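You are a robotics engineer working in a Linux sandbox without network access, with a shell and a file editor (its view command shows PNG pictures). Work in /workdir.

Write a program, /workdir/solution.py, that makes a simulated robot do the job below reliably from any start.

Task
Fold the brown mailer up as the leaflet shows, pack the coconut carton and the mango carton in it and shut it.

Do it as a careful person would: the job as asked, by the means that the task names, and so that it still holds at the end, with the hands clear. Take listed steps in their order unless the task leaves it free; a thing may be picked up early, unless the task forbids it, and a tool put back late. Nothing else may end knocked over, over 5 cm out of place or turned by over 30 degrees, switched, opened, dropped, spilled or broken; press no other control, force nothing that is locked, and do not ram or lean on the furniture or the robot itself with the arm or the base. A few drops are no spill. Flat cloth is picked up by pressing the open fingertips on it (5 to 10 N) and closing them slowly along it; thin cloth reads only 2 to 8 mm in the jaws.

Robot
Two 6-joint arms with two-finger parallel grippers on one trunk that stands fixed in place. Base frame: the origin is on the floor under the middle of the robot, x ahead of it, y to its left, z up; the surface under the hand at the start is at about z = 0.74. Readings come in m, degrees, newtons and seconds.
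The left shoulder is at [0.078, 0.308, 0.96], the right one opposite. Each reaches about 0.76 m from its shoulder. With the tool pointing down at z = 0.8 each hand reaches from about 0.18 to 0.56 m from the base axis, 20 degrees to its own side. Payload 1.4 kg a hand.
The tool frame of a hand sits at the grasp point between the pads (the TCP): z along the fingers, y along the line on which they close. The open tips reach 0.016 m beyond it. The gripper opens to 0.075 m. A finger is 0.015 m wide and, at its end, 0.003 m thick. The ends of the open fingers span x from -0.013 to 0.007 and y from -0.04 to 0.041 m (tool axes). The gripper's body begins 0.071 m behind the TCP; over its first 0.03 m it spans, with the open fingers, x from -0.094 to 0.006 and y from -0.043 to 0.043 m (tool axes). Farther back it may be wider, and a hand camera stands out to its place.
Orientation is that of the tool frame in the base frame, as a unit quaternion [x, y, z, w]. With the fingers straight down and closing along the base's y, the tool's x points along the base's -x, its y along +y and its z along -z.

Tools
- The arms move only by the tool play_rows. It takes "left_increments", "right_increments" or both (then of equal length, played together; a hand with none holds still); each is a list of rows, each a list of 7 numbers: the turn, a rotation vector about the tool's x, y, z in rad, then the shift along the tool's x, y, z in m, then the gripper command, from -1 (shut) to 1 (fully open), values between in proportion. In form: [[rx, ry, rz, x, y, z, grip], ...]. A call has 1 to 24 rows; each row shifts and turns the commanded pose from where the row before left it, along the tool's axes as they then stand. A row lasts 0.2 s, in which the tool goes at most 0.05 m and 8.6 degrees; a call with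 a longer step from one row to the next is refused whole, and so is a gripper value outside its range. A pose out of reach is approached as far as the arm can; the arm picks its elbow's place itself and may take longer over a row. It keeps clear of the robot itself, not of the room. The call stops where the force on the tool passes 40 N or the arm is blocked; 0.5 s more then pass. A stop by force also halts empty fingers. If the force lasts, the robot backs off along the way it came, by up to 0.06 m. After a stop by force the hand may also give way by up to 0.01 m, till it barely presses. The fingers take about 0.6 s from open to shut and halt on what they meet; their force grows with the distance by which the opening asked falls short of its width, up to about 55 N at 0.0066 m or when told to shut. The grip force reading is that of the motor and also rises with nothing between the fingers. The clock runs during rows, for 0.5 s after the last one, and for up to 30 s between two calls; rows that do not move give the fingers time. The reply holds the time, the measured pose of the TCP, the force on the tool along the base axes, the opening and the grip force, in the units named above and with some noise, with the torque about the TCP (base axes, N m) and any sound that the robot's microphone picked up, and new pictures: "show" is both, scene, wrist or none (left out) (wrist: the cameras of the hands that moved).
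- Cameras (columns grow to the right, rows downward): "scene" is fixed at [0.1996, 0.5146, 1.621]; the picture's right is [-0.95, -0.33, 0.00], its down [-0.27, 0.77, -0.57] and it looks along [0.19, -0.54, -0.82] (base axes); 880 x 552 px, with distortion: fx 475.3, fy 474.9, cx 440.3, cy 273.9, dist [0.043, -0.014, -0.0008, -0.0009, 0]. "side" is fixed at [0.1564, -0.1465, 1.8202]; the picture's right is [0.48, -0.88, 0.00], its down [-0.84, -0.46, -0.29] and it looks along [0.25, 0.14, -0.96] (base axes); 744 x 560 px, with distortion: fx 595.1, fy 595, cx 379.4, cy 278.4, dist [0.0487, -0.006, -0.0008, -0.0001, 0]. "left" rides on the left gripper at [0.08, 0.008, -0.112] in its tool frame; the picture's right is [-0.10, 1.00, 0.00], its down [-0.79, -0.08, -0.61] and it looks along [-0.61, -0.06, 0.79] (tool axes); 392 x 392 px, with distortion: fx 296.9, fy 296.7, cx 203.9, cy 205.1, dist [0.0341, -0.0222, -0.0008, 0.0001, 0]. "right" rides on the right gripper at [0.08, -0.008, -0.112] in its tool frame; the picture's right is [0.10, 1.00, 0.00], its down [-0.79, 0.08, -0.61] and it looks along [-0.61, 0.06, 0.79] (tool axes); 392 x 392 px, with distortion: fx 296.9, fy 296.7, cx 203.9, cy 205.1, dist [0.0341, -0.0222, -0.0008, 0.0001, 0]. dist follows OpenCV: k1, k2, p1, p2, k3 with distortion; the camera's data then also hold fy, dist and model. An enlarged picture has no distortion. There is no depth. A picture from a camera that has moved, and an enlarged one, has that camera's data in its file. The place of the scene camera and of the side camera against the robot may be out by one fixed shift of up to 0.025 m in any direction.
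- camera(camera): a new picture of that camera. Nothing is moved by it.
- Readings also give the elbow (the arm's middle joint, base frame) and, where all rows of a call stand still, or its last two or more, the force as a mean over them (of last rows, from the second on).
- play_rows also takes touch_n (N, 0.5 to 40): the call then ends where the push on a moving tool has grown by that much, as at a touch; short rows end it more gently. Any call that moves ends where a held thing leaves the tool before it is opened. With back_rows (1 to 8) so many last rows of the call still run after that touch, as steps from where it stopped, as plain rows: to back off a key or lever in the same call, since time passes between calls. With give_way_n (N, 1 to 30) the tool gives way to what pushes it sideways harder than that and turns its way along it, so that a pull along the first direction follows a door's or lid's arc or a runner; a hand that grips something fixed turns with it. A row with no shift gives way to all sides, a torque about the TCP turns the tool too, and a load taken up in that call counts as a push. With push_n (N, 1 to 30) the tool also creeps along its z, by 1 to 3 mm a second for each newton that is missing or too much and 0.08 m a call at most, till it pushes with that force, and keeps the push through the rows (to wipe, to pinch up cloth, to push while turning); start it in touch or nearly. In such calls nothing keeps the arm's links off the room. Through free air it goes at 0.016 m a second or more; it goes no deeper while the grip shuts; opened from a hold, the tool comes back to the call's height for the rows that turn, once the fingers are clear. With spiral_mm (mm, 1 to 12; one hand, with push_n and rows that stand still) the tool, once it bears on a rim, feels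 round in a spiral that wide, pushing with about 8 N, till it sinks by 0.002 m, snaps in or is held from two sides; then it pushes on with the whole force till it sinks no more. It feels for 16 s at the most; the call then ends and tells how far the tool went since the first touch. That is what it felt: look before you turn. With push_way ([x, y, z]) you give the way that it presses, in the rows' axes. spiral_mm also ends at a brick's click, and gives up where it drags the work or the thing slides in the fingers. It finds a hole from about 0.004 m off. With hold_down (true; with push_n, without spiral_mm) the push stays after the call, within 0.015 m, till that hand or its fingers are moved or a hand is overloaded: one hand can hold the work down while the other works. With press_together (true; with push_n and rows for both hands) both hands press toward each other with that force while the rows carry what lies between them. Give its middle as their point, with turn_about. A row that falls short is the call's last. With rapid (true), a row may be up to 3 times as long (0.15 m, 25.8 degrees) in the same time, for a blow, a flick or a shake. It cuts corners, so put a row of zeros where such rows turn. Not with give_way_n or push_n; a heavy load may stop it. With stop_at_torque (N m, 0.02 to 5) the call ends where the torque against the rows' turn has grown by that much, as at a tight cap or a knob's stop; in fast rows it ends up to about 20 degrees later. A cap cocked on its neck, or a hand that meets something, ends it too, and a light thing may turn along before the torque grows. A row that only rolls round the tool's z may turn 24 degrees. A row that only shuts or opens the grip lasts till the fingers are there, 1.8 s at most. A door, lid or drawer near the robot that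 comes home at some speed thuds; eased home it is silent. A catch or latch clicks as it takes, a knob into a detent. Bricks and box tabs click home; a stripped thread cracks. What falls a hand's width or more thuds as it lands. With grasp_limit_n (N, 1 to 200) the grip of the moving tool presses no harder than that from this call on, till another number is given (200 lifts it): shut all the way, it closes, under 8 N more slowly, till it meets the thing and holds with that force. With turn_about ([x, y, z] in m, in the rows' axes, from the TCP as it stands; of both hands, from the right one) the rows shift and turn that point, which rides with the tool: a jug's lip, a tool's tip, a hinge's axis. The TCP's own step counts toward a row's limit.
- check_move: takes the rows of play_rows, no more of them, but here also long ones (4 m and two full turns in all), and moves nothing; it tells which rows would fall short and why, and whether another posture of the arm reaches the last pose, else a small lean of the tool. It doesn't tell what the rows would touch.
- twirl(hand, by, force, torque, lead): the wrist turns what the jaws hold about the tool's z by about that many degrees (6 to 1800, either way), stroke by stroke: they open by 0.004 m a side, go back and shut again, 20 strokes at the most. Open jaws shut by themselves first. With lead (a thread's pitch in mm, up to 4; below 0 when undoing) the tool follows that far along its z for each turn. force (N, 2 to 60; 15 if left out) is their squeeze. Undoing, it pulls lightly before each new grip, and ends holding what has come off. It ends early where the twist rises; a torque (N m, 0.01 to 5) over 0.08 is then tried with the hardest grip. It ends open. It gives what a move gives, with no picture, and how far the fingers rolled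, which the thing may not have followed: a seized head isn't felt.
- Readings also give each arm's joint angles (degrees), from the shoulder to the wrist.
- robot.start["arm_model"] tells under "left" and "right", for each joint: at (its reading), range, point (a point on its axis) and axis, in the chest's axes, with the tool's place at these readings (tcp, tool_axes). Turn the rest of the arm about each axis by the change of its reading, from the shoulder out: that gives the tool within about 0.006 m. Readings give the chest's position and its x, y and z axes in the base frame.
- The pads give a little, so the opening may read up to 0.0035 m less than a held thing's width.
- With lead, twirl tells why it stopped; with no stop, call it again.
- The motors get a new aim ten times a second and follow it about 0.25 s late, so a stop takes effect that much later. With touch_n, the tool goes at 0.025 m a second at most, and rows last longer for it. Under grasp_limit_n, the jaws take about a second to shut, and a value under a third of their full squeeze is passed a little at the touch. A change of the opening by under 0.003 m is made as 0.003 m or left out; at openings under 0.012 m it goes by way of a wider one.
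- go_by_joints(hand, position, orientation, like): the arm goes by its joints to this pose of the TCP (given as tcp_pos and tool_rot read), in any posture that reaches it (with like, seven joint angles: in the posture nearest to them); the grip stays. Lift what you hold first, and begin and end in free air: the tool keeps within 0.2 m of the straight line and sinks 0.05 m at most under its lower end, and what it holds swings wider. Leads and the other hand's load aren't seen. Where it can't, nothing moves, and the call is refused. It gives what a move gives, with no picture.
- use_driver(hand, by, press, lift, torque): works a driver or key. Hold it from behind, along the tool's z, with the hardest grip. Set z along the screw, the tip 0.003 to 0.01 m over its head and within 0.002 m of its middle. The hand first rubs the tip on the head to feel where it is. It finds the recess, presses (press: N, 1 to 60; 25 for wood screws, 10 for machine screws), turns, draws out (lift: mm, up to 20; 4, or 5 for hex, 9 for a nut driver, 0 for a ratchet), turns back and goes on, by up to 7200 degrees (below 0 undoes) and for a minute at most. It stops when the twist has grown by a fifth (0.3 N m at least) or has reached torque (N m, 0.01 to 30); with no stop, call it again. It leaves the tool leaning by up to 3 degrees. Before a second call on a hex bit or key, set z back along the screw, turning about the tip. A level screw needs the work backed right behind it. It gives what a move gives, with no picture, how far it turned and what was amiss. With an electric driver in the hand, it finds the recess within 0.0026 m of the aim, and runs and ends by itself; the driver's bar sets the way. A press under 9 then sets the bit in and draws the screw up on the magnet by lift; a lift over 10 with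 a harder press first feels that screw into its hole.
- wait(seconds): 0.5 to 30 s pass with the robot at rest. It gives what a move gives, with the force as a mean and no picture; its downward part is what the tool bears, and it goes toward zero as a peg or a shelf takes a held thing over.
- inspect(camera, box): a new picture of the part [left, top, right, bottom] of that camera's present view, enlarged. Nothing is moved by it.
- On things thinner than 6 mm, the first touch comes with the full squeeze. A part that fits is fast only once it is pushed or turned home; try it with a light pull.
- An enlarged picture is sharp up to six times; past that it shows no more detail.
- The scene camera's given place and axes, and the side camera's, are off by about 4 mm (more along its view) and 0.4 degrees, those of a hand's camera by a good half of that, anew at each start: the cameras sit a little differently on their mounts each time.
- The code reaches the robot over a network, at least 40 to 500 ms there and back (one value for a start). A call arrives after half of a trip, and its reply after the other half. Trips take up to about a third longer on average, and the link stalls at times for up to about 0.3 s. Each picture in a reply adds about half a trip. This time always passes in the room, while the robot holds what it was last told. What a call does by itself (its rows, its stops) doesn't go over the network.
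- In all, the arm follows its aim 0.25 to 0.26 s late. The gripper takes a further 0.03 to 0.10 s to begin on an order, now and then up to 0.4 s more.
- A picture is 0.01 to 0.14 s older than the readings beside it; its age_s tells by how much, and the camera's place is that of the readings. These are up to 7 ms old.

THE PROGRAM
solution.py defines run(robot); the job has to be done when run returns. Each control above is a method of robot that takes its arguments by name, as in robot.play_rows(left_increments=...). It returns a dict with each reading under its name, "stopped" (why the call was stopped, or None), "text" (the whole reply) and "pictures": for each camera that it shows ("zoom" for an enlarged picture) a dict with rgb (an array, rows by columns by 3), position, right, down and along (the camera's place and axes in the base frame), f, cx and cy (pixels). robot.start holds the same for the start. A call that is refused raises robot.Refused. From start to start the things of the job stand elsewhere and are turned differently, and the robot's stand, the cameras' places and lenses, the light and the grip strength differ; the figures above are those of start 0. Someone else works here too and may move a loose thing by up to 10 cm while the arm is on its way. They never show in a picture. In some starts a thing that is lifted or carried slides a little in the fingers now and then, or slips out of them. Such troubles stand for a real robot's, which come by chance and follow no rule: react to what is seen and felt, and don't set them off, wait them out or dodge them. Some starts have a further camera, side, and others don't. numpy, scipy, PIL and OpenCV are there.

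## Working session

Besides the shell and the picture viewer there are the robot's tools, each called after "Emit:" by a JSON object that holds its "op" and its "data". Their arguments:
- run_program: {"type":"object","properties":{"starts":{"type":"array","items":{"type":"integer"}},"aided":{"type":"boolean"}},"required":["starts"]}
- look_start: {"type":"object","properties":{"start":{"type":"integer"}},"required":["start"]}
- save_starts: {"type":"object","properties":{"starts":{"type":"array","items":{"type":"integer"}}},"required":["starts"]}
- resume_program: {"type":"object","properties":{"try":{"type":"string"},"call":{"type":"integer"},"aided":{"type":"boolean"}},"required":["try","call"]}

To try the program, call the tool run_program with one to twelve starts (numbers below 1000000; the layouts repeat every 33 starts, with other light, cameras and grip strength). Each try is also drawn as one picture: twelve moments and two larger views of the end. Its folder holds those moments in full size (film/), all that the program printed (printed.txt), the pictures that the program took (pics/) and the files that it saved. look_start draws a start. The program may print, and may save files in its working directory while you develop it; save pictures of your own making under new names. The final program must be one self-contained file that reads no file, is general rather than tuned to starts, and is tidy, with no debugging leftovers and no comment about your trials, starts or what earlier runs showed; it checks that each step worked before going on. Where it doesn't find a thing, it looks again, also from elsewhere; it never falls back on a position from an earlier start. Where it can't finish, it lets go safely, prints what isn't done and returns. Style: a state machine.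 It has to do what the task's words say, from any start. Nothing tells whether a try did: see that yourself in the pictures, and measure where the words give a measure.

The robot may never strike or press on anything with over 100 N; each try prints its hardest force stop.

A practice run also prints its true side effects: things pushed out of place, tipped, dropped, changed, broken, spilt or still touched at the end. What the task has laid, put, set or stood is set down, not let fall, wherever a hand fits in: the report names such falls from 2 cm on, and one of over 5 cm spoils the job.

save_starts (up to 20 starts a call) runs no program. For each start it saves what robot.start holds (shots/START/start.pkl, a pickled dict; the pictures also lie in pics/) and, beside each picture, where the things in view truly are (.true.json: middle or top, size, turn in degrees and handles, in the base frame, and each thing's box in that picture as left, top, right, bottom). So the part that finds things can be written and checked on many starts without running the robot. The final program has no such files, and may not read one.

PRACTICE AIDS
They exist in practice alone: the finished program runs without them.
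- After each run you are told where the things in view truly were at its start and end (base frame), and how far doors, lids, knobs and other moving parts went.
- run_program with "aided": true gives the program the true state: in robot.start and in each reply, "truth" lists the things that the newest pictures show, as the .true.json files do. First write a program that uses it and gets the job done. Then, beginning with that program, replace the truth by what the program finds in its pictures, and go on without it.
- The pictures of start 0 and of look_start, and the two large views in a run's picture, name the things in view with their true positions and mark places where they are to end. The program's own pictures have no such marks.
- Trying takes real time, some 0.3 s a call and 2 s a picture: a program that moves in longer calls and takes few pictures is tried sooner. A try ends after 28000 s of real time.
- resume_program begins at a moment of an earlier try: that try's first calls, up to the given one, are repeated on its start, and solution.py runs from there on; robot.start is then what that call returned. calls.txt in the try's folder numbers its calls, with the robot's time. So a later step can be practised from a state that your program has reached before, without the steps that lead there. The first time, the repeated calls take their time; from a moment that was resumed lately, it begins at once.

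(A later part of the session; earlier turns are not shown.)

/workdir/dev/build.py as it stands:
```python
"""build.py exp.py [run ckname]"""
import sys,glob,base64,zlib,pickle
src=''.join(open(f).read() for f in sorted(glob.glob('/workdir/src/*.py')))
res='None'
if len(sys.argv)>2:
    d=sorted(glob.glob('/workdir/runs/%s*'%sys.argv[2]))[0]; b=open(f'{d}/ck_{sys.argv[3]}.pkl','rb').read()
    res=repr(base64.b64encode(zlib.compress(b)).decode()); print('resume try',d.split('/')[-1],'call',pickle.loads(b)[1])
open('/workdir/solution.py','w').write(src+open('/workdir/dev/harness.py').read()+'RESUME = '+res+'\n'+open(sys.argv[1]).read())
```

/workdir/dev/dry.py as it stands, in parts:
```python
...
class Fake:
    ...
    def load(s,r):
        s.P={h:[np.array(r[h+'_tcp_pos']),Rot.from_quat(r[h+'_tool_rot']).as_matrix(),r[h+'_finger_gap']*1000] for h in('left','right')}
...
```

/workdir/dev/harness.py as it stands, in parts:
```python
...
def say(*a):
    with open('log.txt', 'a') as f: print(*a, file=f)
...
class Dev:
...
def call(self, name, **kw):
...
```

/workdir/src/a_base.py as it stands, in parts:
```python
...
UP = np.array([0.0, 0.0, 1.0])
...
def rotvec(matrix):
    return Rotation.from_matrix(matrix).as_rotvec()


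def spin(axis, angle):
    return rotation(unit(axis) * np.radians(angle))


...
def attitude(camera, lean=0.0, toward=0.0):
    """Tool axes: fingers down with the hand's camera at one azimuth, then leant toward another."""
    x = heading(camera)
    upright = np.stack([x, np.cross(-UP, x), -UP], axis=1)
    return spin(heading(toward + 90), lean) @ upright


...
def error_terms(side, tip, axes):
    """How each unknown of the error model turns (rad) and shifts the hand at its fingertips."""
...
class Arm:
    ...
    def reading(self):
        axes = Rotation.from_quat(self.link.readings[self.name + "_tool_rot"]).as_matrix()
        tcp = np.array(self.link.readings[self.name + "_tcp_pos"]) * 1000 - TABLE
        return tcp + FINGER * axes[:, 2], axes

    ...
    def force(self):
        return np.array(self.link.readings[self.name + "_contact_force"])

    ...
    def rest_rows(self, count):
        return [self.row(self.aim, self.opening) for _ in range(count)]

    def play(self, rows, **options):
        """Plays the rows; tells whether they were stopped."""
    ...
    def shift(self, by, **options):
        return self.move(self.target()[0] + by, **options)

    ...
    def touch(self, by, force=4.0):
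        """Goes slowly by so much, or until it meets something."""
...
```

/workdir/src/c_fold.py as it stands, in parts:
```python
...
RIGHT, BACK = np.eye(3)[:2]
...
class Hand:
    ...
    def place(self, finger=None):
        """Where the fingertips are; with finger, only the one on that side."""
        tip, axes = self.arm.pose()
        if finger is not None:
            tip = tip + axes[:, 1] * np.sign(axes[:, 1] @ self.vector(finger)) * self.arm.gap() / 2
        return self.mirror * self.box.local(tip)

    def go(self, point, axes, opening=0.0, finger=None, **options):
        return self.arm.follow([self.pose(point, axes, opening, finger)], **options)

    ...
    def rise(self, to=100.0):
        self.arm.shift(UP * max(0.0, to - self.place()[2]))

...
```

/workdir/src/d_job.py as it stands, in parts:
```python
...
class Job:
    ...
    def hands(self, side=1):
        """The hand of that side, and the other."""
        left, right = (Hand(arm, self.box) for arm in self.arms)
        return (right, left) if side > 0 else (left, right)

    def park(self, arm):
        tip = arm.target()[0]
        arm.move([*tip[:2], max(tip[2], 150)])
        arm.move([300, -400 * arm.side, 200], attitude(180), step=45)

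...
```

```bash
cd /workdir; cat dev/geo.py dev/dry.py dev/model.py dev/sheet.py dev/last.sh dev/util.py
```

```text
"""fast offline clearance in the mailer's frame (mm), right-hand convention"""
import sys; sys.path.insert(0,'/workdir/dev')
import numpy as np, cv2, functools
import model as M
from scipy.spatial import ConvexHull
exec(open('/workdir/src/a_base.py').read())
np.set_printoptions(precision=1,suppress=True,linewidth=170)
def _pts(o,step=5):
    o=np.array(o,float); P=[a+(b-a)*t for a,b in zip(o,np.roll(o,-1,0)) for t in np.arange(0,1,3/np.linalg.norm(b-a))]
    g=np.mgrid[o[:,0].min():o[:,0].max():step+2,o[:,1].min():o[:,1].max():step+2].reshape(2,-1).T
    P+=[p for p in g if cv2.pointPolygonTest(o.astype(np.float32),tuple(p),False)>0]
    return np.c_[np.array(P),np.full(len(P),1.3)]
PP={n:_pts(v[3]) for n,v in M.PAN.items()}
def cloud(ang,names):
    F=M.card_frames(ang); return np.vstack([PP[n]@F[n][0].T+F[n][1] for n in names])
@functools.lru_cache(None)
def hand(gap):
    P={k:v*1000-[0,0,16] for k,v in M.hand_parts(gap,'right').items()}
    P['j5']=M.cyl((-44,0,-182),(-44,0,-225),34)
    E=[np.unique(ConvexHull(v).equations.round(4),axis=0) for v in P.values()]; n=max(map(len,E))
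    return list(P),np.array([np.vstack([e]+[e[:1]]*(n-len(e))) for e in E]),list(P.values())
def clear(tip,axes,gap,C,skip=0,who=False):
    names,E,_=hand(gap); Q=(C-tip)@axes
    if skip: Q=Q[Q[:,2]<-skip]
    Q=Q[(Q[:,2]<30)&(np.abs(Q[:,1])<80+gap/2)&(np.abs(Q[:,0])<135)]
    if not len(Q): return (30,'') if who else 30
    d=(E[...,:3]@Q.T+E[...,3:]).max(1).min(1)-1.3
    return (min(d.min(),30),names[d.argmin()]) if who else min(d.min(),30)
def low(tip,axes,gap):
    n,_,V=hand(gap); return min((v@axes[2]).min() for k,v in zip(n,V) if k[-2:]!='_0')+tip[2]
def hcloud(tip,axes,gap):
    return _hc(gap)@axes.T+tip
@functools.lru_cache(None)
def _hc(gap):
    P=[]
    for v in hand(gap)[2]:
        for s in ConvexHull(v).simplices:
            a,b,c=v[s]; n=int(max(np.linalg.norm(a-b),np.linalg.norm(a-c),np.linalg.norm(b-c))/9)+1
            P+=[a+(b-a)*i/n+(c-a)*j/n for i in range(n+1) for j in range(n+1-i)]
    P=np.array(P); return P[np.unique((P/5).round(),axis=0,return_index=True)[1]]
def room(tip,axes,x,side=1,y=0,yaw=-90):
    B=Frame(x,y,yaw); return posture(side,B.world(tip),B.axes@axes)[1]
def show(ang,hands,x=400,views=((200,30),(180,0),(90,0)),fn='/tmp/a.png',half=.2,yaw=-90):
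    B=Frame(x,0,yaw); H={}
    for h,(tip,axes,gap) in hands.items():
        R=B.axes@axes; H[h]=((B.world(tip)+TABLE-16*R[:,2])/1000,R,gap)
    im=M.view(M.Frame([x/1000,0],yaw),ang,H,views,half=half)
    if fn: cv2.imwrite(fn,im)
    return im
def mirror(u,v,z,cam,lean=0,to=0): return np.array([-u,v,z],float),attitude(180-cam,lean,180-to)
from scipy.spatial import cKDTree
def _tube(p,q,r):
    d=unit(q-p); a=unit(np.cross(d,[.3,.5,.81])); b=np.cross(d,a); t=np.arange(16)*np.pi/8
    ring=r*(np.outer(np.cos(t),a)+np.outer(np.sin(t),b)); s=np.linspace(0,1,int(np.linalg.norm(q-p)/14)+2)
    return np.vstack([((p+s[:,None]*(q-p))[:,None]+ring).reshape(-1,3),p+ring*.5,q+ring*.5])
def acloud(side,tip,axes,gap,x=365,y=0):
    """whole arm as points in the mailer's frame (unmirrored), and joint room"""
    B=Frame(x,y,-90); J,rm=posture(side,B.world(tip),B.axes@axes)
    E,K,W=J[2][0],J[3][0],J[4][0]; l=J[3][1]; a5=J[4][1]
    P=np.vstack([_tube(E,K,36),_tube(K-36*l,K+36*l,36),_tube(W+30*a5,W+100*a5,32),_tube(K,W+60*a5,30)])
    return np.vstack([B.local(P),hcloud(tip,axes,round(gap))]),rm
def find_holder(work,cards,us,vs,cams,leans=((0,0),),gap=0,x=365,top=8,z=2.6):
    """work: right-hand poses (tip,axes,gap); cards: point clouds. Holder is the left hand (own-side u)."""
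    T=cKDTree(np.vstack([acloud(1,*w,x)[0] for w in work])); C=np.vstack(cards); res=[]
    for u in us:
      for v in vs:
        for cam in cams:
          for lean,to in leans:
            tip,A=mirror(u,v,z,cam,lean,to); P,rm=acloud(-1,tip,A,gap,x)
            if rm<0: continue
            c=clear(tip,A,gap,C[C[:,2]>6]); 
            if c<0: continue
            d=T.query(P,distance_upper_bound=40)[0].min()
            res.append((round(min(d,40)),round(c),round(rm),u,v,cam,lean,to))
    res.sort(key=lambda r:-min(r[0]-6,r[1],r[2]*1.5,14)+0.03*r[6]+0.02*r[3])
    for r in res[:top]: print('hands %d card %d room %d | u %d v %d cam %d lean %d to %d'%r)
exec(open('/workdir/src/c_fold.py').read().replace('CARD / 2','1.3'))
def fpose(point,axes,gap,finger):
    y=axes[:,1]; return np.array(point)-y*np.sign(y@finger)*gap/2,axes,gap
"""ideal robot: runs solution.py's experiment, reports hand-hand, table, slab clearance and joint room"""
import sys,os,numpy as np,pickle
sys.path.insert(0,'/workdir/dev'); import model as M
from scipy.spatial.transform import Rotation as Rot
os.makedirs('/tmp/dry',exist_ok=True); os.chdir('/tmp/dry'); open('log.txt','w')
G={'__name__':'sol'}; exec(open('/workdir/solution.py').read(),G); G['DRY']=True
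SLAB={'slab':M.box((-0.1,0.165),(-0.44,0.44),(0.81,0.872)),'pole':M.cyl((0,0,0.86),(0,0,1.6),0.04)}
class Fake:
    class Refused(Exception): pass
    def __init__(s):
        s.start=pickle.load(open('/workdir/shots/32/start.pkl','rb')); s.start.pop('pictures'); s.n=0; s.t=0; s.load(s.start); s.frames=[]
    def load(s,r):
        s.P={h:[np.array(r[h+'_tcp_pos']),Rot.from_quat(r[h+'_tool_rot']).as_matrix(),r[h+'_finger_gap']*1000] for h in('left','right')}
    def reply(s,stop=None):
        r=dict(stopped=stop,text='',time_s=s.t,pictures={})
        for h,(p,R,g) in s.P.items(): r.update({h+'_tcp_pos':p,h+'_tool_rot':Rot.from_matrix(R).as_quat(),h+'_finger_gap':g/1000,h+'_contact_force':np.zeros(3),h+'_grasp_force':0})
        return r
    def wait(s,seconds): s.t+=seconds; return s.reply()
    def play_rows(s,left_increments=None,right_increments=None,**kw):
        s.n+=1; worst={}; stop=None
        inc={h:v for h,v in(('left',left_increments),('right',right_increments)) if v}
        N=len(list(inc.values())[0]); s.t+=0.2*N+0.7
        for i in range(N):
            for h,v in inc.items():
                p,R,g=s.P[h]; r=v[i]; assert np.linalg.norm(r[:3])<0.15 and np.linalg.norm(r[3:6])<0.05,r
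                s.P[h]=[p+R@r[3:6],R@Rot.from_rotvec(r[:3]).as_matrix(),(r[6]+1)*37.5]
            if 'touch_n' in kw and any(min(v[:,2].min() for v in M.arm_parts(h,*s.P[h]).values())<0.7415 for h in inc): stop='touch'; break
            if i%2 and i<N-1: continue
            A={h:M.arm_parts(h,*s.P[h]) for h in s.P}
            def note(k,val,w=''):
                if k not in worst or val<worst[k][0]: worst[k]=(round(val),w)
            for c in M.clearance(A['left'],A['right'],0.012)[:1]: note('HANDS',c[0],c[1:])
            for h in inc:
                for c in M.clearance({k:v for k,v in A[h].items() if k!='upper'},SLAB,0.012)[:1]: note('SLAB',c[0],c[1:])
                q,room=M.ik(h,*s.P[h][:2])
                if room<4: note('ROOM',room,q.round())
                for k,v in A[h].items():
                    if k[-2:]!='_0' and v[:,2].min()<0.745: note('TABLE',(v[:,2].min()-0.74)*1000,k)
        s.frames.append({h:list(v) for h,v in s.P.items()})
        if worst: print('call',s.n,[h[0] for h in inc],worst)
        return s.reply(stop)
rb=Fake(); G['RESUME']=None; job=G['dev_job'](rb)
x=float(sys.argv[1]) if len(sys.argv)>1 else 400
job.box=G['Frame'](x,float(sys.argv[2]) if len(sys.argv)>2 else 0,-90)
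G['experiment'](job); print('calls',rb.n,'time',round(rb.t)); pickle.dump(rb.frames,open('frames.pkl','wb'))
"""offline geometry: hand, arm, card; viewer"""
import numpy as np, cv2
from scipy.spatial import ConvexHull, cKDTree
from scipy.spatial.transform import Rotation as Rot
exec(open('/workdir/dev/lib0.py').read())
def box(x,y,z): return np.array([[a,b,c] for a in x for b in y for c in z],float)
def cyl(p,q,r,n=10):
    p,q=np.array(p,float),np.array(q,float); d=unit(q-p); a=unit(np.cross(d,[.3,.5,.81])); b=np.cross(d,a)
    ring=[r*(a*np.cos(t)+b*np.sin(t)) for t in np.arange(n)*2*np.pi/n]
    return np.array([c+k for c in(p,q) for k in ring])
FING=[(0,-5,3),(8,-13,4),(30,-36,8),(42,-50,14),(60,-76,22),(68,-94,25),(78,-94,25)]
def hand_parts(gap,h='left'):
    P={}
    for sg in(1,-1):
        for i,(a,b) in enumerate(zip(FING,FING[1:])):
            P['f%+d_%d'%(sg,i)]=np.array([[x,sg*(gap/2+y),16-s] for s,lo,th in(a,b) for x in(lo,6.5) for y in(0,th)],float)
    P['body']=box((-94,6),(-46,46),(-101,-62))
    P['motor']=cyl((-44,0,-101),(-44,0,-200),31)
    P['plug']=box((-98,-70),(-15,15),(-135,-105))
    P['cam']=box((76,104),np.array((-14,14))+8*SIDE[h],(-138,-108))
    P['stalk']=cyl((-15,0,-135),(85,8*SIDE[h],-125),6,6)
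    return {k:v/1000 for k,v in P.items()}
def arm_parts(h,p,R,gap):
    P={k:p+v@R.T for k,v in hand_parts(gap,h).items()}
    q,room=ik(h,p,R); sg=SIDE[h]
    a=np.radians(-sg*q[0]); e=np.array([np.cos(a),np.sin(a),0]); l=np.array([-e[1],e[0],0]); Z=np.array([0,0,1.])
    d=lambda ang: e*np.sin(np.radians(ang))+Z*np.cos(np.radians(ang))
    S=np.array([0.06,0.3*sg,0.96])+0.02*e; E=S+0.264*d(q[1]); J=E+0.2522*d(q[1]+q[2]-13.77)
    n=d(q[1]+q[2]+q[3]); W=J+0.074*n; a5=d(q[1]+q[2]+q[3]-90)
    P['upper']=cyl(S,E,0.038); P['fore']=cyl(E,J,0.036); P['j4']=cyl(J-l*0.036,J+l*0.036,0.036)
    P['j5']=cyl(W+a5*0.03,W+a5*0.10,0.032); P['j45']=cyl(J,W+a5*0.06,0.03)
    return P
T=2.6
def mir(pts): return [(-x,y) for x,y in pts]
# name: parent, hinge point, axis, outline (flat, mm)
def panels():
    D={'base':(None,None,None,[(-93,-56.5),(93,-56.5),(93,56.5),(-93,56.5)]),
    'front':('base',(0,-56.5),(-1,0),[(-91,-56.5),(-91,-120),(91,-120),(91,-56.5)]),
    'back':('base',(0,56.5),(1,0),[(-91,56.5),(91,56.5),(91,119.5),(-91,119.5)]),
    'lid':('back',(0,119.5),(1,0),[(-83,119.5),(83,119.5),(83,229),(-83,229)]),
    'tuck':('lid',(0,229),(1,0),[(-78,229),(78,229),(78,266),(72,280),(58,286),(-58,286),(-72,280),(-78,266)])}
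    for n,sg in(('R',1),('L',-1)):
        f=(lambda p:p) if sg>0 else mir
        D['out'+n]=('base',(93*sg,0),(0,-sg),f([(93,-58),(156.5,-58),(156.5,58),(93,58)]))
        D['top'+n]=('out'+n,(156.5*sg,0),(0,-sg),f([(156.5,-54),(163,-54),(163,54),(156.5,54)]))
        D['in'+n]=('top'+n,(163*sg,0),(0,-sg),f([(163,-54),(224.5,-51),(224.5,51),(163,54)]))
        D['fe'+n]=('front',(89.5*sg,0),(0,-sg),f([(89.5,-60),(89.5,-118),(118,-116),(142.5,-101),(142.5,-64),(139,-60)]))
        D['be'+n]=('back',(89.5*sg,0),(0,-sg),f([(89.5,60),(139,60),(142.5,64),(142.5,101),(118,116),(89.5,118)]))
        D['w'+n]=('lid',(82*sg,0),(0,-sg),f([(82,122),(96,125),(110,134),(124,149),(136.5,169),(136.5,204),(82,223)]))
    return D
PAN=panels()
def card_frames(ang):
    F={}
    for n,(par,hp,ax,_) in PAN.items():
        if par is None: F[n]=(np.eye(3),np.zeros(3)); continue
        Rp,tp=F[par]; c=np.array([*hp,T/2]); Q=Rot.from_rotvec(np.radians(ang.get(n,0))*np.array([*ax,0.])).as_matrix()
        F[n]=(Rp@Q,tp+Rp@(c-Q@c))
    return F
def card_parts(B,ang):
    F=card_frames(ang); out={}
    for n,(_,_,_,o) in PAN.items():
        R,t=F[n]; P=np.array([[x,y,z] for x,y in o for z in(0,T)])@R.T+t
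        out[n]=B.c+P@B.R.T/1000
    return out
def sep(A,B,it=60):
    """distance between two convex point sets (0 if they overlap)"""
    w=A.mean(0)-B.mean(0); S=[]
    for _ in range(it):
        s=A[np.argmin(A@w)]-B[np.argmax(B@w)]
        nw=np.linalg.norm(w)
        if S and nw*nw-w@s<1e-5*nw: return nw
        S.append(s); M=np.array(S)
        from scipy.optimize import nnls
        x,_=nnls(np.vstack([M.T,np.ones(len(M))]),np.array([0,0,0,1.])); x/=x.sum(); w=x@M
        S=[p for p,k in zip(S,x) if k>1e-9]
        if np.linalg.norm(w)<1e-5: return 0.
    return np.linalg.norm(w)
def clearance(P,Q,lim=0.03):
    res=[]
    cb=lambda A:(A.min(0),A.max(0))
    PB={k:cb(v) for k,v in P.items()};QB={k:cb(v) for k,v in Q.items()}
    for a,A in P.items():
        for b,Bq in Q.items():
            if np.linalg.norm(np.maximum(0,np.maximum(PB[a][0]-QB[b][1],QB[b][0]-PB[a][1])))>lim: continue
            d=sep(A,Bq)
            if d<lim: res.append((round(d*1000),a,b))
    return sorted(res)
def render(groups,centre,az,el,size=420,half=0.22):
    az,el=np.radians([az,el]); f=-np.array([np.cos(az)*np.cos(el),np.sin(az)*np.cos(el),np.sin(el)])
    r=unit(np.cross(f,[0,0,1])); d=np.cross(f,r); M=np.stack([r,d,f])
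    im=np.full((size,size,3),235,np.uint8); zb=np.full((size,size),1e9); idb=np.full((size,size),-1); k=0
    for parts,col in groups:
        for name,P in parts.items():
            k+=1; Q=(P-centre)@M.T; Q[:,:2]=Q[:,:2]/half*size/2+size/2
            H=ConvexHull(P,qhull_options='QJ')
            for tri,eq in zip(H.simplices,H.equations):
                nn=M@eq[:3]
                if nn[2]>-1e-3: continue
                t=Q[tri]; x0,y0=np.maximum(t[:,:2].min(0).astype(int),0); x1,y1=np.minimum(t[:,:2].max(0).astype(int)+2,size)
                if x1<=x0 or y1<=y0: continue
                m=np.zeros((y1-y0,x1-x0),np.uint8); cv2.fillConvexPoly(m,np.round((t[:,:2]-[x0,y0])*8).astype(np.int32),1,shift=3)
                yy,xx=np.mgrid[y0:y1,x0:x1]; sc=half*2/size
                z=np.clip(t[0,2]-((xx-t[0,0])*nn[0]+(yy-t[0,1])*nn[1])*sc/nn[2],t[:,2].min(),t[:,2].max())
                w=(m>0)&(z<zb[y0:y1,x0:x1]); zb[y0:y1,x0:x1][w]=z[w]; idb[y0:y1,x0:x1][w]=k if name[0]!='f' or name[1] not in '+-' else 1000+ord(name[1])
                im[y0:y1,x0:x1][w]=np.array(col)*(0.45+0.55*abs(nn@unit([.3,.6,.75])))
    e=(idb!=np.roll(idb,1,0))|(idb!=np.roll(idb,1,1)); im[e]=0
    return im
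def view(B,ang,hands,views=((200,35),(180,0),(90,0)),size=380,half=0.2,cz=60):
    g=[(card_parts(B,ang),(90,170,230))]+[(arm_parts(h,*v),(230,150,120) if h=='left' else (130,220,130)) for h,v in hands.items()]
    return np.hstack([render(g,B(0,0,cz),a,e,size,half) for a,e in views])
import sys,pickle,cv2,numpy as np,glob
run=sorted(glob.glob('/workdir/runs/*'))[-1] if sys.argv[1]=='-' else glob.glob('/workdir/runs/%s*'%sys.argv[1])[0]
o=pickle.load(open(run+'/out.pkl','rb'))
cols=int(sys.argv[2]); W=int(sys.argv[3]); keys=sys.argv[4:] or list(o)
H=int(W*0.72); ims=[]
for k in keys:
    im=o[k]['rgb']; sc=min(W/im.shape[1],H/im.shape[0]); im=cv2.resize(im,None,fx=sc,fy=sc,interpolation=cv2.INTER_AREA)
    im=(255*(im/255.)**0.75).astype(np.uint8)
    c=np.zeros((H,W,3),np.uint8); c[:im.shape[0],:im.shape[1]]=im[:H,:W]
    cv2.putText(c,k,(4,16),0,0.55,(255,255,0),2); ims.append(c)
while len(ims)%cols: ims.append(np.zeros((H,W,3),np.uint8))
cv2.imwrite('/tmp/a.png',np.vstack([np.hstack(ims[i:i+cols]) for i in range(0,len(ims),cols)])[:,:,::-1])
#!/bin/bash
d=$(ls -d /workdir/runs/* | tail -1); echo $d; cat $d/log.txt | tail -${1:-60} | cut -c1-200
import numpy as np, cv2, pickle, json, glob
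def project(p,P):
    P=np.asarray(P,float)
    d=P-np.asarray(p['position'])
    x=d@np.asarray(p['right']);y=d@np.asarray(p['down']);z=d@np.asarray(p['along'])
    x=x/z;y=y/z
    if 'dist' in p:
        k1,k2,p1,p2,k3=p['dist'];r2=x*x+y*y
        s=1+k1*r2+k2*r2*r2+k3*r2**3
        x,y=x*s+2*p1*x*y+p2*(r2+2*x*x),y*s+p1*(r2+2*y*y)+2*p2*x*y
    return np.stack([p['f']*x+p['cx'],p.get('fy',p['f'])*y+p['cy']],-1)
def rect(p,c,yaw,ur,vr,res,z=0.743):
    a=np.radians(yaw);U=np.array([np.cos(a),np.sin(a),0]);V=np.array([-np.sin(a),np.cos(a),0])
    u=np.arange(ur[0],ur[1],res);v=np.arange(vr[1],vr[0],-res)
    uu,vv=np.meshgrid(u,v)
    P=np.array([c[0],c[1],z])+uu[...,None]*U+vv[...,None]*V
    m=project(p,P).astype(np.float32)
    return cv2.remap(p['rgb'],m[...,0],m[...,1],cv2.INTER_LINEAR)
```

View /workdir/start0/pics/000_side.png

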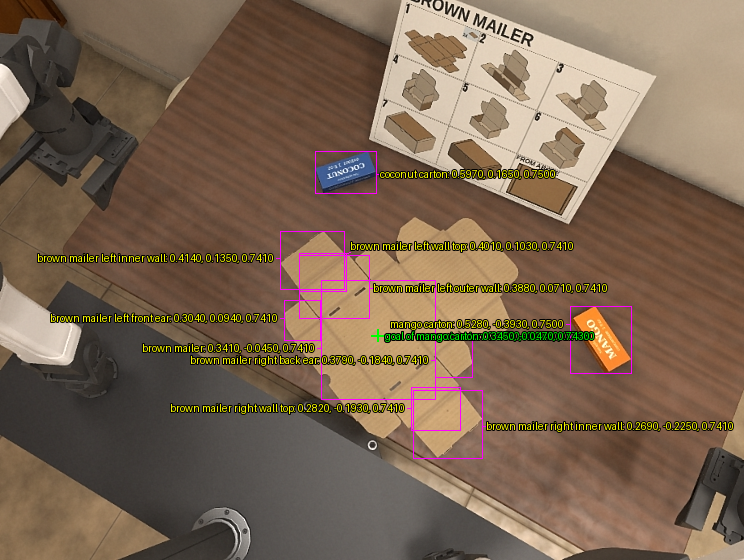

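```bash
cd /workdir; cat > /tmp/e.py <<'EOF'
def experiment(job):
    Dev.quiet = True
    rng = np.random.default_rng(1); data = []
    for side in (1, -1):
        hand = job.hands(side)[0]; arm = hand.arm
        def rec(tag):
            data.append((side, tag, arm.aim, arm.reading(), job.link.readings[arm.name + '_joint angles'], arm.force(), job.link.readings['time_s']))
        for k in range(9):
            p = np.array([rng.uniform(20, 200), rng.uniform(-100, 100), rng.uniform(60, 130)]); A = attitude(rng.uniform(270, 360), rng.uniform(0, 35), rng.uniform(270, 360))
            hand.go(p, A, 30); rec('big')
            arm.play(arm.rest_rows(3)); rec('rest')
            for j in range(4):
                d = rng.normal(size=3) * (2, 6, 12, 4)[j]
                arm.shift(d, step=10); rec('small')
            arm.play(arm.rest_rows(3)); rec('rest')
        if side == 1:
            for k in range(4):
                hand.go([45, -128, 40], spin(RIGHT, 13) @ attitude(0, 24, 0), 34, -BACK)
                hand.go([45, -128, 18], spin(RIGHT, 13) @ attitude(0, 24, 0), 34, -BACK, step=10)
                arm.shift(UP * 3)
                met = arm.touch(-25 * UP, (3, 3, 5, 2)[k]); say(met, hand.place(-BACK), job.link.readings['text'][:300].replace('\n', ' | '))
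                arm.aim = arm.reading(); hand.rise(40)
        job.park(arm)
    pickle.dump(data, open('data.pkl', 'wb'))
EOF
python dev/build.py /tmp/e.py 014 cal
```

```text
resume try 014_start32 call 72
```

Emit:
{"op": "resume_program", "data": {"try": "014_start32", "call": 72, "aided": true}}

```text
start 32: the program ran to its end; ended at 343 s after 150 calls; force stops 0; side effects: none; picture: runs/015_start32/film.png
truly, at the start (base frame, m): brown mailer middle [0.347, -0.007, 0.741], turned -97.0 degrees; coconut carton middle [0.411, 0.362, 0.75], turned -127.0 degrees; brown mailer inside top [0.351, -0.007, 0.743], turned -97.0 degrees; mango carton middle [0.432, -0.413, 0.75], turned 156.0 degrees; brown mailer left inner wall middle [0.369, 0.186, 0.741], turned to 0.0 degrees (shut 90.0, open 0.0); brown mailer left wall top middle [0.365, 0.152, 0.741], turned to 0.0 degrees (shut 90.0, open 0.0); brown mailer right inner wall middle [0.325, -0.2, 0.741], turned to 0.0 degrees (shut 90.0, open 0.0); brown mailer right wall top middle [0.329, -0.166, 0.741], turned to 0.0 degrees (shut 90.0, open 0.0); brown mailer left outer wall middle [0.361, 0.117, 0.741], turned to -0.0 degrees (shut 90.0, open 0.0); brown mailer right outer wall middle [0.333, -0.131, 0.741], turned to -0.0 degrees (shut 90.0, open 0.0); brown mailer right back ear middle [0.42, -0.131, 0.741], turned to 0.0 degrees (shut 90.0, open 0.0); brown mailer left front ear middle [0.274, 0.117, 0.741], turned to -0.0 degrees (shut 90.0, open 0.0); brown mailer left back ear middle [0.446, 0.097, 0.741], turned to 0.0 degrees (shut 90.0, open 0.0); brown mailer right front ear middle [0.248, -0.111, 0.741], turned to -0.0 degrees (shut 90.0, open 0.0); brown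 mailer right lid wing middle [0.509, -0.131, 0.741], turned to 0.0 degrees (shut 90.0, open 0.0); brown mailer back wall middle [0.435, -0.017, 0.741], turned to -0.0 degrees (shut 90.0, open 0.0)
truly, at the end (base frame, m): brown mailer middle [0.354, 0.0, 0.742], turned -96.0 degrees; coconut carton middle [0.411, 0.362, 0.75], turned -127.0 degrees; brown mailer inside top [0.358, -0.001, 0.743], turned -96.0 degrees; mango carton middle [0.432, -0.413, 0.75], turned 156.0 degrees; brown mailer right inner wall middle [0.332, -0.193, 0.742], turned to -0.0 degrees (shut 90.0, open 0.0); brown mailer left inner wall middle [0.375, 0.193, 0.742], turned to -0.0 degrees (shut 90.0, open 0.0); brown mailer right wall top middle [0.336, -0.159, 0.742], turned to -0.0 degrees (shut 90.0, open 0.0); brown mailer left wall top middle [0.371, 0.159, 0.742], turned to 0.1 degrees (shut 90.0, open 0.0); brown mailer left front ear middle [0.28, 0.124, 0.742], turned to 0.0 degrees (shut 90.0, open 0.0); brown mailer right outer wall middle [0.34, -0.124, 0.742], turned to 0.0 degrees (shut 90.0, open 0.0); brown mailer left outer wall middle [0.368, 0.124, 0.741], turned to -0.0 degrees (shut 90.0, open 0.0); brown mailer right front ear middle [0.255, -0.105, 0.742], turned to 0.0 degrees (shut 90.0, open 0.0); brown mailer right back ear middle [0.427, -0.124, 0.742], turned to 0.0 degrees (shut 90.0, open 0.0); brown mailer left back ear middle [0.453, 0.104, 0.742], turned to 0.0 degrees (shut 90.0, open 0.0); brown mailer right lid wing middle [0.516, -0.124, 0.742], turned to 0.0 degrees (shut 90.0, open 0.0); brown mailer front wall middle [0.267, 0.009, 0.742], turned to 0.0 degrees (shut 90.0, open 0.0)
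truly, parts that move: brown mailer left inner wall turns from 90 (shut) to 0 (open) degrees: 0 at the start, 0 to 0 on the way, -0 at the end; brown mailer left wall top turns from 90 (shut) to 0 (open) degrees: 0 at the start, 0 to 0.1 on the way, 0.1 at the end; brown mailer right inner wall turns from 90 (shut) to 0 (open) degrees: 0 at the start, 0 to 0 on the way, -0 at the end; brown mailer right wall top turns from 90 (shut) to 0 (open) degrees: 0 at the start, 0 to 0 on the way, -0 at the end; brown mailer left outer wall turns from 90 (shut) to 0 (open) degrees: -0 at the start, -0 to -0 on the way, -0 at the end; brown mailer right outer wall turns from 90 (shut) to 0 (open) degrees: -0 at the start, -0 to -0 on the way, 0 at the end; brown mailer right back ear turns from 90 (shut) to 0 (open) degrees: 0 at the start, 0 to 0 on the way, 0 at the end; brown mailer left front ear turns from 90 (shut) to 0 (open) degrees: -0 at the start, -0 to -0 on the way, 0 at the end
```

```bash
cd /workdir; cat runs/015*/log.txt | cut -c1-420; cat > /tmp/an.py <<'EOF'
import pickle,numpy as np
exec(open('/workdir/src/a_base.py').read())
np.set_printoptions(precision=2,suppress=True,linewidth=170)
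D=pickle.load(open('/workdir/runs/015_start32/data.pkl','rb'))
prev=None
for side,tag,aim,rd,q,F,t in D[:30]:
    J=error_terms(side,*rd)[:,:6]
    e=np.r_[rotvec(rd[1]@aim[1].T),rd[0]-aim[0]]
    dq=np.degrees(np.linalg.solve(J,e))
    mv=np.zeros(6) if prev is None else np.degrees(np.linalg.solve(J,np.r_[rotvec(aim[1]@prev[1].T),aim[0]-prev[0]]))
    print(tag.ljust(5),e[3:].round(1),'eq',dq,'cmd move',mv.round(1)); prev=aim
EOF
python /tmp/an.py
```

```text
True [  48.1 -126.7    2.5] time_s: 222.6 | left_tcp_pos: [0.2903, 0.4058, 0.9493] | left_tool_rot: [-0.039, 0.999, 0.011, 0.018] | left_contact_force: [-0.4, -0.9, 0.0] | left_torque: [-0.01, -0.01, -0.03] | left_finger_gap: 0.075 | left_grasp_force: 0.0 | left_joint angles: [-21.4, 3.3, 0.0, 107.9, 66.5, 90.5, -17.0] | left_elbow: [0.0931, 
False [  46.  -128.4   13.1] time_s: 228.9 | left_tcp_pos: [0.2903, 0.4058, 0.9493] | left_tool_rot: [-0.039, 0.999, 0.011, 0.018] | left_contact_force: [0.1, -0.1, 0.6] | left_torque: [0.0, -0.01, -0.02] | left_finger_gap: 0.075 | left_grasp_force: 0.1 | left_joint angles: [-21.4, 3.3, 0.0, 107.9, 66.5, 90.5, -17.0] | left_elbow: [0.0931, 0.3
False [  45.5 -127.4    9.7] time_s: 234.9 | left_tcp_pos: [0.2903, 0.4058, 0.9493] | left_tool_rot: [-0.039, 0.999, 0.011, 0.018] | left_contact_force: [0.0, 0.3, 0.2] | left_torque: [0.01, 0.01, 0.0] | left_finger_gap: 0.075 | left_grasp_force: 0.0 | left_joint angles: [-21.4, 3.3, 0.0, 107.9, 66.5, 90.5, -17.0] | left_elbow: [0.0931, 0.313,
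False [  44.7 -125.6    5.4] time_s: 241.2 | left_tcp_pos: [0.2903, 0.4058, 0.9493] | left_tool_rot: [-0.039, 0.999, 0.011, 0.018] | left_contact_force: [-0.1, 0.3, 0.0] | left_torque: [-0.02, -0.02, -0.03] | left_finger_gap: 0.075 | left_grasp_force: 0.2 | left_joint angles: [-21.4, 3.3, 0.0, 107.9, 66.5, 90.5, -17.0] | left_elbow: [0.0931, 0
big   [ -6.4 -12.1  -5.8] eq [-1.09 -0.37  1.91 -0.48 -0.3   2.67] cmd move [0. 0. 0. 0. 0. 0.]
rest  [ -4.5 -11.2  -5.8] eq [-1.07 -0.31  1.87 -0.85 -0.31  2.12] cmd move [ 0. -0. -0.  0.  0. -0.]
small [ -3.8 -11.2  -6.3] eq [-1.11 -0.17  1.77 -0.9  -0.29  1.92] cmd move [ 0.2 -0.1  0.   0.1 -0.   0.2]
small [ 0.  -9.6 -5.2] eq [-1.18 -0.16  1.57 -1.53 -0.29  2.04] cmd move [-0.1 -0.  -0.8  0.8  0.  -0.1]
small [ -3.3 -12.5  -7.6] eq [-1.27  0.42  1.16 -0.29 -0.33  1.56] cmd move [ 0.4 -1.   3.1 -2.1 -0.1  0.4]
small [ -3.7 -12.3  -6.2] eq [-1.26 -0.15  1.73 -0.76 -0.27  1.77] cmd move [-0.2  0.5 -0.5  0.   0.  -0.2]
rest  [ -3.  -11.8  -5.5] eq [-1.25 -0.15  1.56 -0.7  -0.26  1.78] cmd move [ 0. -0. -0.  0.  0. -0.]
big   [ 3.1 -9.4 -5.5] eq [-1.21  0.5   0.45  0.15 -0.56 -0.49] cmd move [  9.  -22.3  24.7 -12.2   9.9  71.8]
rest  [ 3.7 -7.9 -5. ] eq [-1.26  0.37  0.62 -0.27 -0.45  0.68] cmd move [-0. -0. -0.  0.  0. -0.]
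small [ 3.3 -8.4 -5.3] eq [-1.29  0.42  0.62 -0.16 -0.5   0.65] cmd move [ 0.1 -1.3  1.7 -0.5 -0.   0.1]
small [ 3.7 -7.3 -5.2] eq [-1.21  0.33  0.76 -0.55 -0.44  0.64] cmd move [ 0.5 -0.4  0.2  0.1 -0.1  0.5]
small [ 3.3 -6.7 -3.5] eq [-1.1  -0.31  1.29 -1.14 -0.71  2.1 ] cmd move [-4.3  3.4 -3.3  0.8  0.8 -4.3]
small [ 3.6 -6.5 -3.6] eq [-1.17 -0.36  1.44 -1.41 -0.48  1.86] cmd move [-0.4  1.4 -2.6  1.2  0.1 -0.4]
rest  [ 3.  -7.1 -3.6] eq [-1.17 -0.39  1.43 -1.21 -0.53  1.83] cmd move [ 0. -0. -0.  0.  0. -0.]
big   [-8.1 -9.4 -8.1] eq [-0.91  0.57  0.56  1.42 -0.19  3.2 ] cmd move [ -2.8  -7.4  31.9 -43.7  -1.  -34.7]
rest  [-2.7 -6.9 -6.2] eq [-0.81  0.45  0.91 -0.46 -0.37  2.16] cmd move [ 0. -0. -0.  0.  0. -0.]
small [-3.8 -5.9 -6. ] eq [-0.45  0.34  0.97 -0.44 -0.65  2.45] cmd move [-0.3 -0.2  0.3 -0.1  0.1 -0.3]
small [-3.6 -5.4 -3.6] eq [-0.45 -0.13  0.91 -0.16 -0.54  2.35] cmd move [-0.   0.7  0.2 -0.9  0.  -0. ]
small [ 0.5 -4.3 -2.3] eq [-0.54 -0.15  1.08 -1.32 -0.55  1.61] cmd move [ 1.   1.6 -3.1  1.4 -0.5  0.9]
small [-0.5 -6.  -2.6] eq [-0.68 -0.17  0.87 -0.47 -0.44  1.12] cmd move [ 0.9  0.2  0.4 -0.7 -0.4  0.8]
rest  [-0.8 -6.2 -2.8] eq [-0.65 -0.19  0.95 -0.52 -0.5   1.28] cmd move [ 0. -0. -0.  0.  0. -0.]
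big   [ 5.1 -1.  -4.6] eq [-1.03 -0.34  1.82 -3.25  0.75  2.5 ] cmd move [  5.3  29.1 -58.7  42.9 -12.7 -16.8]
rest  [ 1.3 -7.1 -5.4] eq [-1.07 -0.16  1.41 -1.23  0.24  2.04] cmd move [ 0. -0. -0.  0.  0. -0.]
small [ 0.9 -7.7 -5.5] eq [-1.1  -0.2   1.48 -1.15  0.28  1.93] cmd move [ 0.1  0.2  0.1 -0.3 -0.   0. ]
small [ -1.2 -10.9  -8.8] eq [-1.23  0.22  1.46 -0.43  0.37  1.24] cmd move [ 0.7 -0.6  1.7 -0.9 -0.2  0.7]
small [  0.8 -11.8  -4.4] eq [-1.37 -0.12  1.01  0.1   0.26  0.9 ] cmd move [ 0.7  3.3 -0.6 -2.7 -0.2  0.7]
small [  2.  -11.4  -4.4] eq [-1.49 -0.24  1.26 -0.43  0.46  0.73] cmd move [ 0.4  1.  -1.3  0.4 -0.1  0.4]
rest  [  1.8 -10.9  -4.4] eq [-1.42 -0.2   1.2  -0.4   0.44  0.8 ] cmd move [ 0. -0. -0.  0.  0. -0.]
big   [ -3.8 -14.9  -8.9] eq [-0.74  0.21  1.11  0.61 -2.48  0.97] cmd move [-22.8 -10.4  32.6 -28.4  30.9   3.8]
rest  [-1.7 -9.7 -6.4] eq [-0.94  0.08  1.4  -0.86 -0.92  1.13] cmd move [ 0. -0. -0.  0.  0. -0.]
```

```bash
cd /workdir; cat > /tmp/e.py <<'EOF'
def extra(r): return [l for l in r['text'].split('\n') if not l.startswith(('left_', 'right_', 'chest', 'truth'))], r['stopped']
def experiment(job):
    hand = job.hands(1)[0]; arm = hand.arm
    for k in range(4):
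        hand.go([45, -128, 40], spin(RIGHT, 13) @ attitude(0, 24, 0), 34, -BACK)
        hand.go([45, -128, 18], spin(RIGHT, 13) @ attitude(0, 24, 0), 34, -BACK, step=10)
        arm.shift(UP * 3)
        met = arm.touch(-25 * UP, (3, 3, 5, 2)[k]); say(met, hand.place(-BACK), str(extra(job.link.readings))[:500])
        r = job.link.call('wait', seconds=0.5); say(hand.place(-BACK))
        arm.play(arm.rest_rows(2)); say(hand.place(-BACK))
        hand.rise(40)
EOF
python dev/build.py /tmp/e.py 014 cal; grep -n "r tip" runs/015*/full.txt | sed -n 62,86p | cut -c1-110
```

```text
resume try 014_start32 call 72
62:#134 214s r tip 166 -63 92 |e 5 -4 -3 |F 1 -1 0 |g 30  [354 0 2 -96/0] 
63:#135 216s r tip 166 -63 92 |e 4 -4 -3 |F 1 -2 -0 |g 30  [354 0 2 -96/0] 
64:#136 218s r tip 50 -112 42 |e 5 -1 -2 |F -0 0 1 |g 33  [354 0 2 -96/0] 
65:#137 220s r tip 48 -110 20 |e 3 2 -2 |F -0 0 1 |g 33  [354 0 2 -96/0] 
66:#138 221s r tip 45 -109 21 |e 0 3 -3 |F -1 0 -2 |g 33  [354 0 2 -96/0] 
67:#139 223s r tip 49 -111 6 |e 4 1 6 |F 1 -1 6 |g 33 STOP  [354 0 2 -96/0] 
68:#140 224s r tip 45 -111 40 |e -4 -0 0 |F 0 -0 -2 |g 33  [354 0 2 -96/0] 
69:#141 225s r tip 46 -113 44 |e 1 -1 -0 |F -1 0 -1 |g 33  [354 0 2 -96/0] 
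70:#142 226s r tip 47 -113 23 |e 2 -1 1 |F -1 1 1 |g 33  [354 0 2 -96/0] 
71:#143 227s r tip 45 -112 25 |e 0 -1 -0 |F -0 0 -2 |g 33  [354 0 2 -96/0] 
72:#144 229s r tip 46 -112 17 |e 1 -1 17 |F 0 -0 0 |g 33  [354 0 2 -96/0] 
73:#145 230s r tip 40 -111 41 |e -6 2 1 |F -0 -0 -1 |g 33  [354 0 2 -96/0] 
74:#146 231s r tip 44 -112 42 |e -1 -0 -2 |F 0 -0 -1 |g 33  [354 0 2 -96/0] 
75:#147 232s r tip 46 -113 21 |e 1 -1 -1 |F 1 0 2 |g 33  [354 0 2 -96/0] 
76:#148 234s r tip 45 -111 23 |e -0 0 -2 |F 0 0 -2 |g 33  [354 0 2 -96/0] 
77:#149 235s r tip 45 -111 13 |e 0 0 14 |F -0 -0 1 |g 33  [354 0 2 -96/0] 
78:#150 236s r tip 39 -110 40 |e -7 1 0 |F -0 0 -2 |g 33  [354 0 2 -96/0] 
79:#151 237s r tip 43 -111 43 |e -2 0 -1 |F -0 0 -2 |g 33  [354 0 2 -96/0] 
80:#152 238s r tip 46 -111 23 |e 1 0 1 |F -1 -0 1 |g 33  [354 0 2 -96/0] 
81:#153 240s r tip 43 -111 25 |e -2 1 0 |F -1 -0 -2 |g 33  [354 0 2 -96/0] 
82:#154 241s r tip 45 -110 9 |e -0 2 10 |F -0 -0 1 |g 33  [354 0 2 -96/0] 
83:#155 242s r tip 40 -108 41 |e -5 2 1 |F 1 -0 -2 |g 33  [354 0 2 -96/0] 
84:#156 244s r tip 41 -105 149 |e -4 4 -1 |F -0 -0 -1 |g 33  [354 0 2 -96/0] 
85:#157 248s r tip 401 -2 196 |e -3 7 -4 |F -0 -2 -0 |g 33  [354 0 2 -96/0] 
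```

Emit:
{"op": "resume_program", "data": {"try": "014_start32", "call": 72}}

```text
start 32: the program ran to its end; ended at 170 s after 28 calls; force stops 0; side effects: none; picture: runs/016_start32/film.png
truly, at the start (base frame, m): brown mailer middle [0.347, -0.007, 0.741], turned -97.0 degrees; coconut carton middle [0.411, 0.362, 0.75], turned -127.0 degrees; brown mailer inside top [0.351, -0.007, 0.743], turned -97.0 degrees; mango carton middle [0.432, -0.413, 0.75], turned 156.0 degrees; brown mailer left inner wall middle [0.369, 0.186, 0.741], turned to 0.0 degrees (shut 90.0, open 0.0); brown mailer left wall top middle [0.365, 0.152, 0.741], turned to 0.0 degrees (shut 90.0, open 0.0); brown mailer right inner wall middle [0.325, -0.2, 0.741], turned to 0.0 degrees (shut 90.0, open 0.0); brown mailer right wall top middle [0.329, -0.166, 0.741], turned to 0.0 degrees (shut 90.0, open 0.0); brown mailer left outer wall middle [0.361, 0.117, 0.741], turned to -0.0 degrees (shut 90.0, open 0.0); brown mailer right outer wall middle [0.333, -0.131, 0.741], turned to -0.0 degrees (shut 90.0, open 0.0); brown mailer right back ear middle [0.42, -0.131, 0.741], turned to 0.0 degrees (shut 90.0, open 0.0); brown mailer left front ear middle [0.274, 0.117, 0.741], turned to -0.0 degrees (shut 90.0, open 0.0); brown mailer left back ear middle [0.446, 0.097, 0.741], turned to 0.0 degrees (shut 90.0, open 0.0); brown mailer right front ear middle [0.248, -0.111, 0.741], turned to -0.0 degrees (shut 90.0, open 0.0); brown mailer right lid wing middle [0.509, -0.131, 0.741], turned to 0.0 degrees (shut 90.0, open 0.0); brown mailer back wall middle [0.435, -0.017, 0.741], turned to -0.0 degrees (shut 90.0, open 0.0)
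truly, at the end (base frame, m): brown mailer middle [0.354, 0.0, 0.742], turned -96.0 degrees; coconut carton middle [0.411, 0.362, 0.75], turned -127.0 degrees; brown mailer inside top [0.358, -0.001, 0.743], turned -96.0 degrees; mango carton middle [0.432, -0.413, 0.75], turned 156.0 degrees; brown mailer front wall middle [0.267, 0.009, 0.742], turned to 0.0 degrees (shut 90.0, open 0.0); brown mailer right front ear middle [0.255, -0.105, 0.742], turned to 0.0 degrees (shut 90.0, open 0.0); brown mailer right outer wall middle [0.34, -0.124, 0.742], turned to 0.0 degrees (shut 90.0, open 0.0); brown mailer right wall top middle [0.336, -0.159, 0.742], turned to -0.0 degrees (shut 90.0, open 0.0); brown mailer left front ear middle [0.28, 0.124, 0.742], turned to 0.0 degrees (shut 90.0, open 0.0); brown mailer right inner wall middle [0.332, -0.193, 0.742], turned to -0.0 degrees (shut 90.0, open 0.0); brown mailer right back ear middle [0.427, -0.124, 0.742], turned to 0.0 degrees (shut 90.0, open 0.0); brown mailer back wall middle [0.441, -0.01, 0.741], turned to -0.0 degrees (shut 90.0, open 0.0); brown mailer left outer wall middle [0.368, 0.124, 0.741], turned to -0.0 degrees (shut 90.0, open 0.0); brown mailer left wall top middle [0.371, 0.159, 0.742], turned to 0.1 degrees (shut 90.0, open 0.0); brown mailer left back ear middle [0.453, 0.104, 0.742], turned to 0.0 degrees (shut 90.0, open 0.0); brown mailer left inner wall middle [0.375, 0.193, 0.742], turned to -0.0 degrees (shut 90.0, open 0.0)
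truly, parts that move: brown mailer left inner wall turns from 90 (shut) to 0 (open) degrees: 0 at the start, 0 to 0 on the way, -0 at the end; brown mailer left wall top turns from 90 (shut) to 0 (open) degrees: 0 at the start, 0 to 0.1 on the way, 0.1 at the end; brown mailer right inner wall turns from 90 (shut) to 0 (open) degrees: 0 at the start, 0 to 0 on the way, -0 at the end; brown mailer right wall top turns from 90 (shut) to 0 (open) degrees: 0 at the start, 0 to 0 on the way, -0 at the end; brown mailer left outer wall turns from 90 (shut) to 0 (open) degrees: -0 at the start, -0 to -0 on the way, -0 at the end; brown mailer right outer wall turns from 90 (shut) to 0 (open) degrees: -0 at the start, -0 to -0 on the way, 0 at the end; brown mailer right back ear turns from 90 (shut) to 0 (open) degrees: 0 at the start, 0 to 0 on the way, 0 at the end; brown mailer left front ear turns from 90 (shut) to 0 (open) degrees: -0 at the start, -0 to -0 on the way, 0 at the end
```

```bash
cd /workdir; cat runs/016*/log.txt | cut -c1-520
```

```text
#73 134s r tip 51 -113 39 |e 6 -1 -5 |F 2 -1 1 |g 34  
#74 135s r tip 48 -110 19 |e 3 1 -3 |F 0 1 1 |g 34  
#76 138s r tip 49 -111 6 |e 4 0 6 |F 1 -2 11 |g 34 STOP  
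True [  48.6 -127.7    2.1] (['time_s: 138.2', "right joints allow a turn about the tool's z of: [10.0, 0.0]", "stopped in row 5 (right hand): the force on the tool changed by as much as was asked; the commanded pose now lies on the row's line, as far along as the tool got"], "stopped in row 5 (right hand): the force on the tool changed by as much as was asked; the commanded pose now lies on the row's line, as far along as the tool got")
[  48.7 -127.8    2. ]
[  48.7 -127.8    2. ]
#81 145s r tip 53 -111 21 |e 8 0 -0 |F 1 0 0 |g 34  
#83 148s r tip 52 -113 6 |e 7 -1 6 |F 1 1 5 |g 34 STOP  
True [  51.4 -129.3    2.5] (['time_s: 147.7', "right joints allow a turn about the tool's z of: [10.0, 0.0]", "stopped in row 5 (right hand): the force on the tool changed by as much as was asked; the commanded pose now lies on the row's line, as far along as the tool got"], "stopped in row 5 (right hand): the force on the tool changed by as much as was asked; the commanded pose now lies on the row's line, as far along as the tool got")
[  51.8 -128.5    2.4]
[  51.9 -128.5    2.4]
#88 154s r tip 53 -112 22 |e 8 -1 0 |F 0 -1 1 |g 34  
#90 157s r tip 51 -113 6 |e 6 -2 6 |F 3 -2 4 |g 34 STOP  
True [  50.7 -129.5    2.5] (['time_s: 157.3', "right hand out of reach, approached as far as the arm can: row 5 (row 5: the arm would meet the robot's body; short by 0.005 m and 0.0 degrees)", "right joints allow a turn about the tool's z of: [10.0, 0.0]", "stopped in row 5 (right hand): the force on the tool changed by as much as was asked; the commanded pose now lies on the row's line, as far along as the tool got"], "stopped in row 5 (right hand): the force on the tool changed by as much as was asked; the comma
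[  51.1 -129.2    2.6]
[  51.1 -129.2    2.6]
#95 164s r tip 52 -114 24 |e 7 -3 2 |F 0 1 1 |g 34  
#97 166s r tip 52 -114 17 |e 7 -3 17 |F 1 -0 2 |g 34  
False [  51.  -130.8   13.5] (['time_s: 166.1', "right hand out of reach, approached as far as the arm can: row 3 (row 3: the arm would meet the robot's body; short by 0.005 m and 0.0 degrees)", "right joints allow a turn about the tool's z of: [0.0, 0.0]"], None)
[  50.7 -130.8   13.5]
[  50.7 -130.9   13.5]
```

```bash
cd /workdir; cat > /tmp/an.py <<'EOF'
import pickle,numpy as np
exec(open('/workdir/src/a_base.py').read())
np.set_printoptions(precision=2,suppress=True,linewidth=170)
D=pickle.load(open('/workdir/runs/015_start32/data.pkl','rb'))
for S in(1,-1):
    rows=[];prev=None
    for side,tag,aim,rd,q,F,t in D:
        if side!=S: continue
        J=error_terms(side,*rd)[:,:6]
        e=np.r_[rotvec(rd[1]@aim[1].T),rd[0]-aim[0]]
        dq=np.degrees(np.linalg.solve(J,e))
        mv=np.zeros(6) if prev is None else np.degrees(np.linalg.solve(J,np.r_[rotvec(aim[1]@prev[1].T),aim[0]-prev[0]]))
        rows.append((tag,dq,mv,J)); prev=aim
    def sim(f):
        res=[];lag=np.zeros(6);seg=[]
        for tag,dq,mv,J in rows[7:]:
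            lag=np.clip(lag-mv,-f,f)
            if tag=='big':
                if seg: seg=np.array(seg); res.append(seg-seg.mean(0))
                seg=[]
            else: seg.append(dq-lag)
        return np.vstack(res)
    fs=np.arange(0,1.6,0.05); R=np.array([sim(np.full(6,f)).std(0) for f in fs])
    print('f',fs[R.argmin(0)],'rms',R.min(0),'no model',R[0])
    f=fs[R.argmin(0)]; lag=np.zeros(6); B=[]
    for k,(tag,dq,mv,J) in enumerate(rows):
        lag=np.clip(lag-mv,-f,f)
        if k%7==6: B.append(dq-lag)
    print(np.array(B))
    print('big->rest',np.array([rows[k+1][1]-rows[k][1] for k in range(0,len(rows),7)]).std(0),'small->rest',np.array([rows[k+6][1]-rows[k+5][1] for k in range(0,len(rows),7)]).std(0))
EOF
python /tmp/an.py
```

```text
f [0.05 0.25 0.15 0.5  0.35 0.6 ] rms [0.1  0.1  0.19 0.17 0.07 0.09] no model [0.11 0.23 0.22 0.43 0.14 0.46]
[[-1.3   0.1   1.41 -1.2  -0.33  2.17]
 [-1.22 -0.14  1.28 -0.71 -0.18  1.23]
 [-0.6   0.06  1.1  -0.71 -0.85  1.88]
 [-1.37  0.05  1.05 -0.54  0.09  1.4 ]
 [-1.14  0.05  1.36 -1.52 -0.58  1.62]
 [-1.16  0.38  0.85 -0.5   0.08  1.62]
 [-0.93  0.35  0.53 -0.61 -0.61  1.79]
 [-1.16  0.14  1.04 -1.11 -0.13  1.47]
 [-0.8   0.1   0.88 -0.72  0.17  1.96]]
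big->rest [0.08 0.11 0.23 1.29 0.65 0.73] small->rest [0.04 0.03 0.07 0.1  0.07 0.07]
f [0.05 0.2  0.15 0.65 0.45 0.45] rms [0.11 0.14 0.13 0.22 0.07 0.13] no model [0.12 0.22 0.19 0.52 0.24 0.34]
[[ 0.3   0.33  1.75 -1.97  1.58 -0.14]
 [ 0.62  0.85  1.29 -1.8   0.68 -0.31]
 [ 0.63  0.64  1.49 -1.74  0.78 -0.19]
 [ 0.23  0.68  1.71 -1.97  0.98 -0.9 ]
 [ 0.78  0.04  2.35 -1.92  0.94 -0.1 ]
 [ 0.15  1.14  1.31 -2.08  0.98 -0.7 ]
 [ 0.61  1.12  1.21 -1.77  0.72 -0.21]
 [-0.09  1.36  0.85 -1.53  1.09 -0.87]
 [ 0.46  0.3   1.84 -2.21  0.7  -0.43]]
big->rest [0.07 0.1  0.16 0.79 0.33 0.89] small->rest [0.03 0.09 0.07 0.11 0.04 0.03]
```

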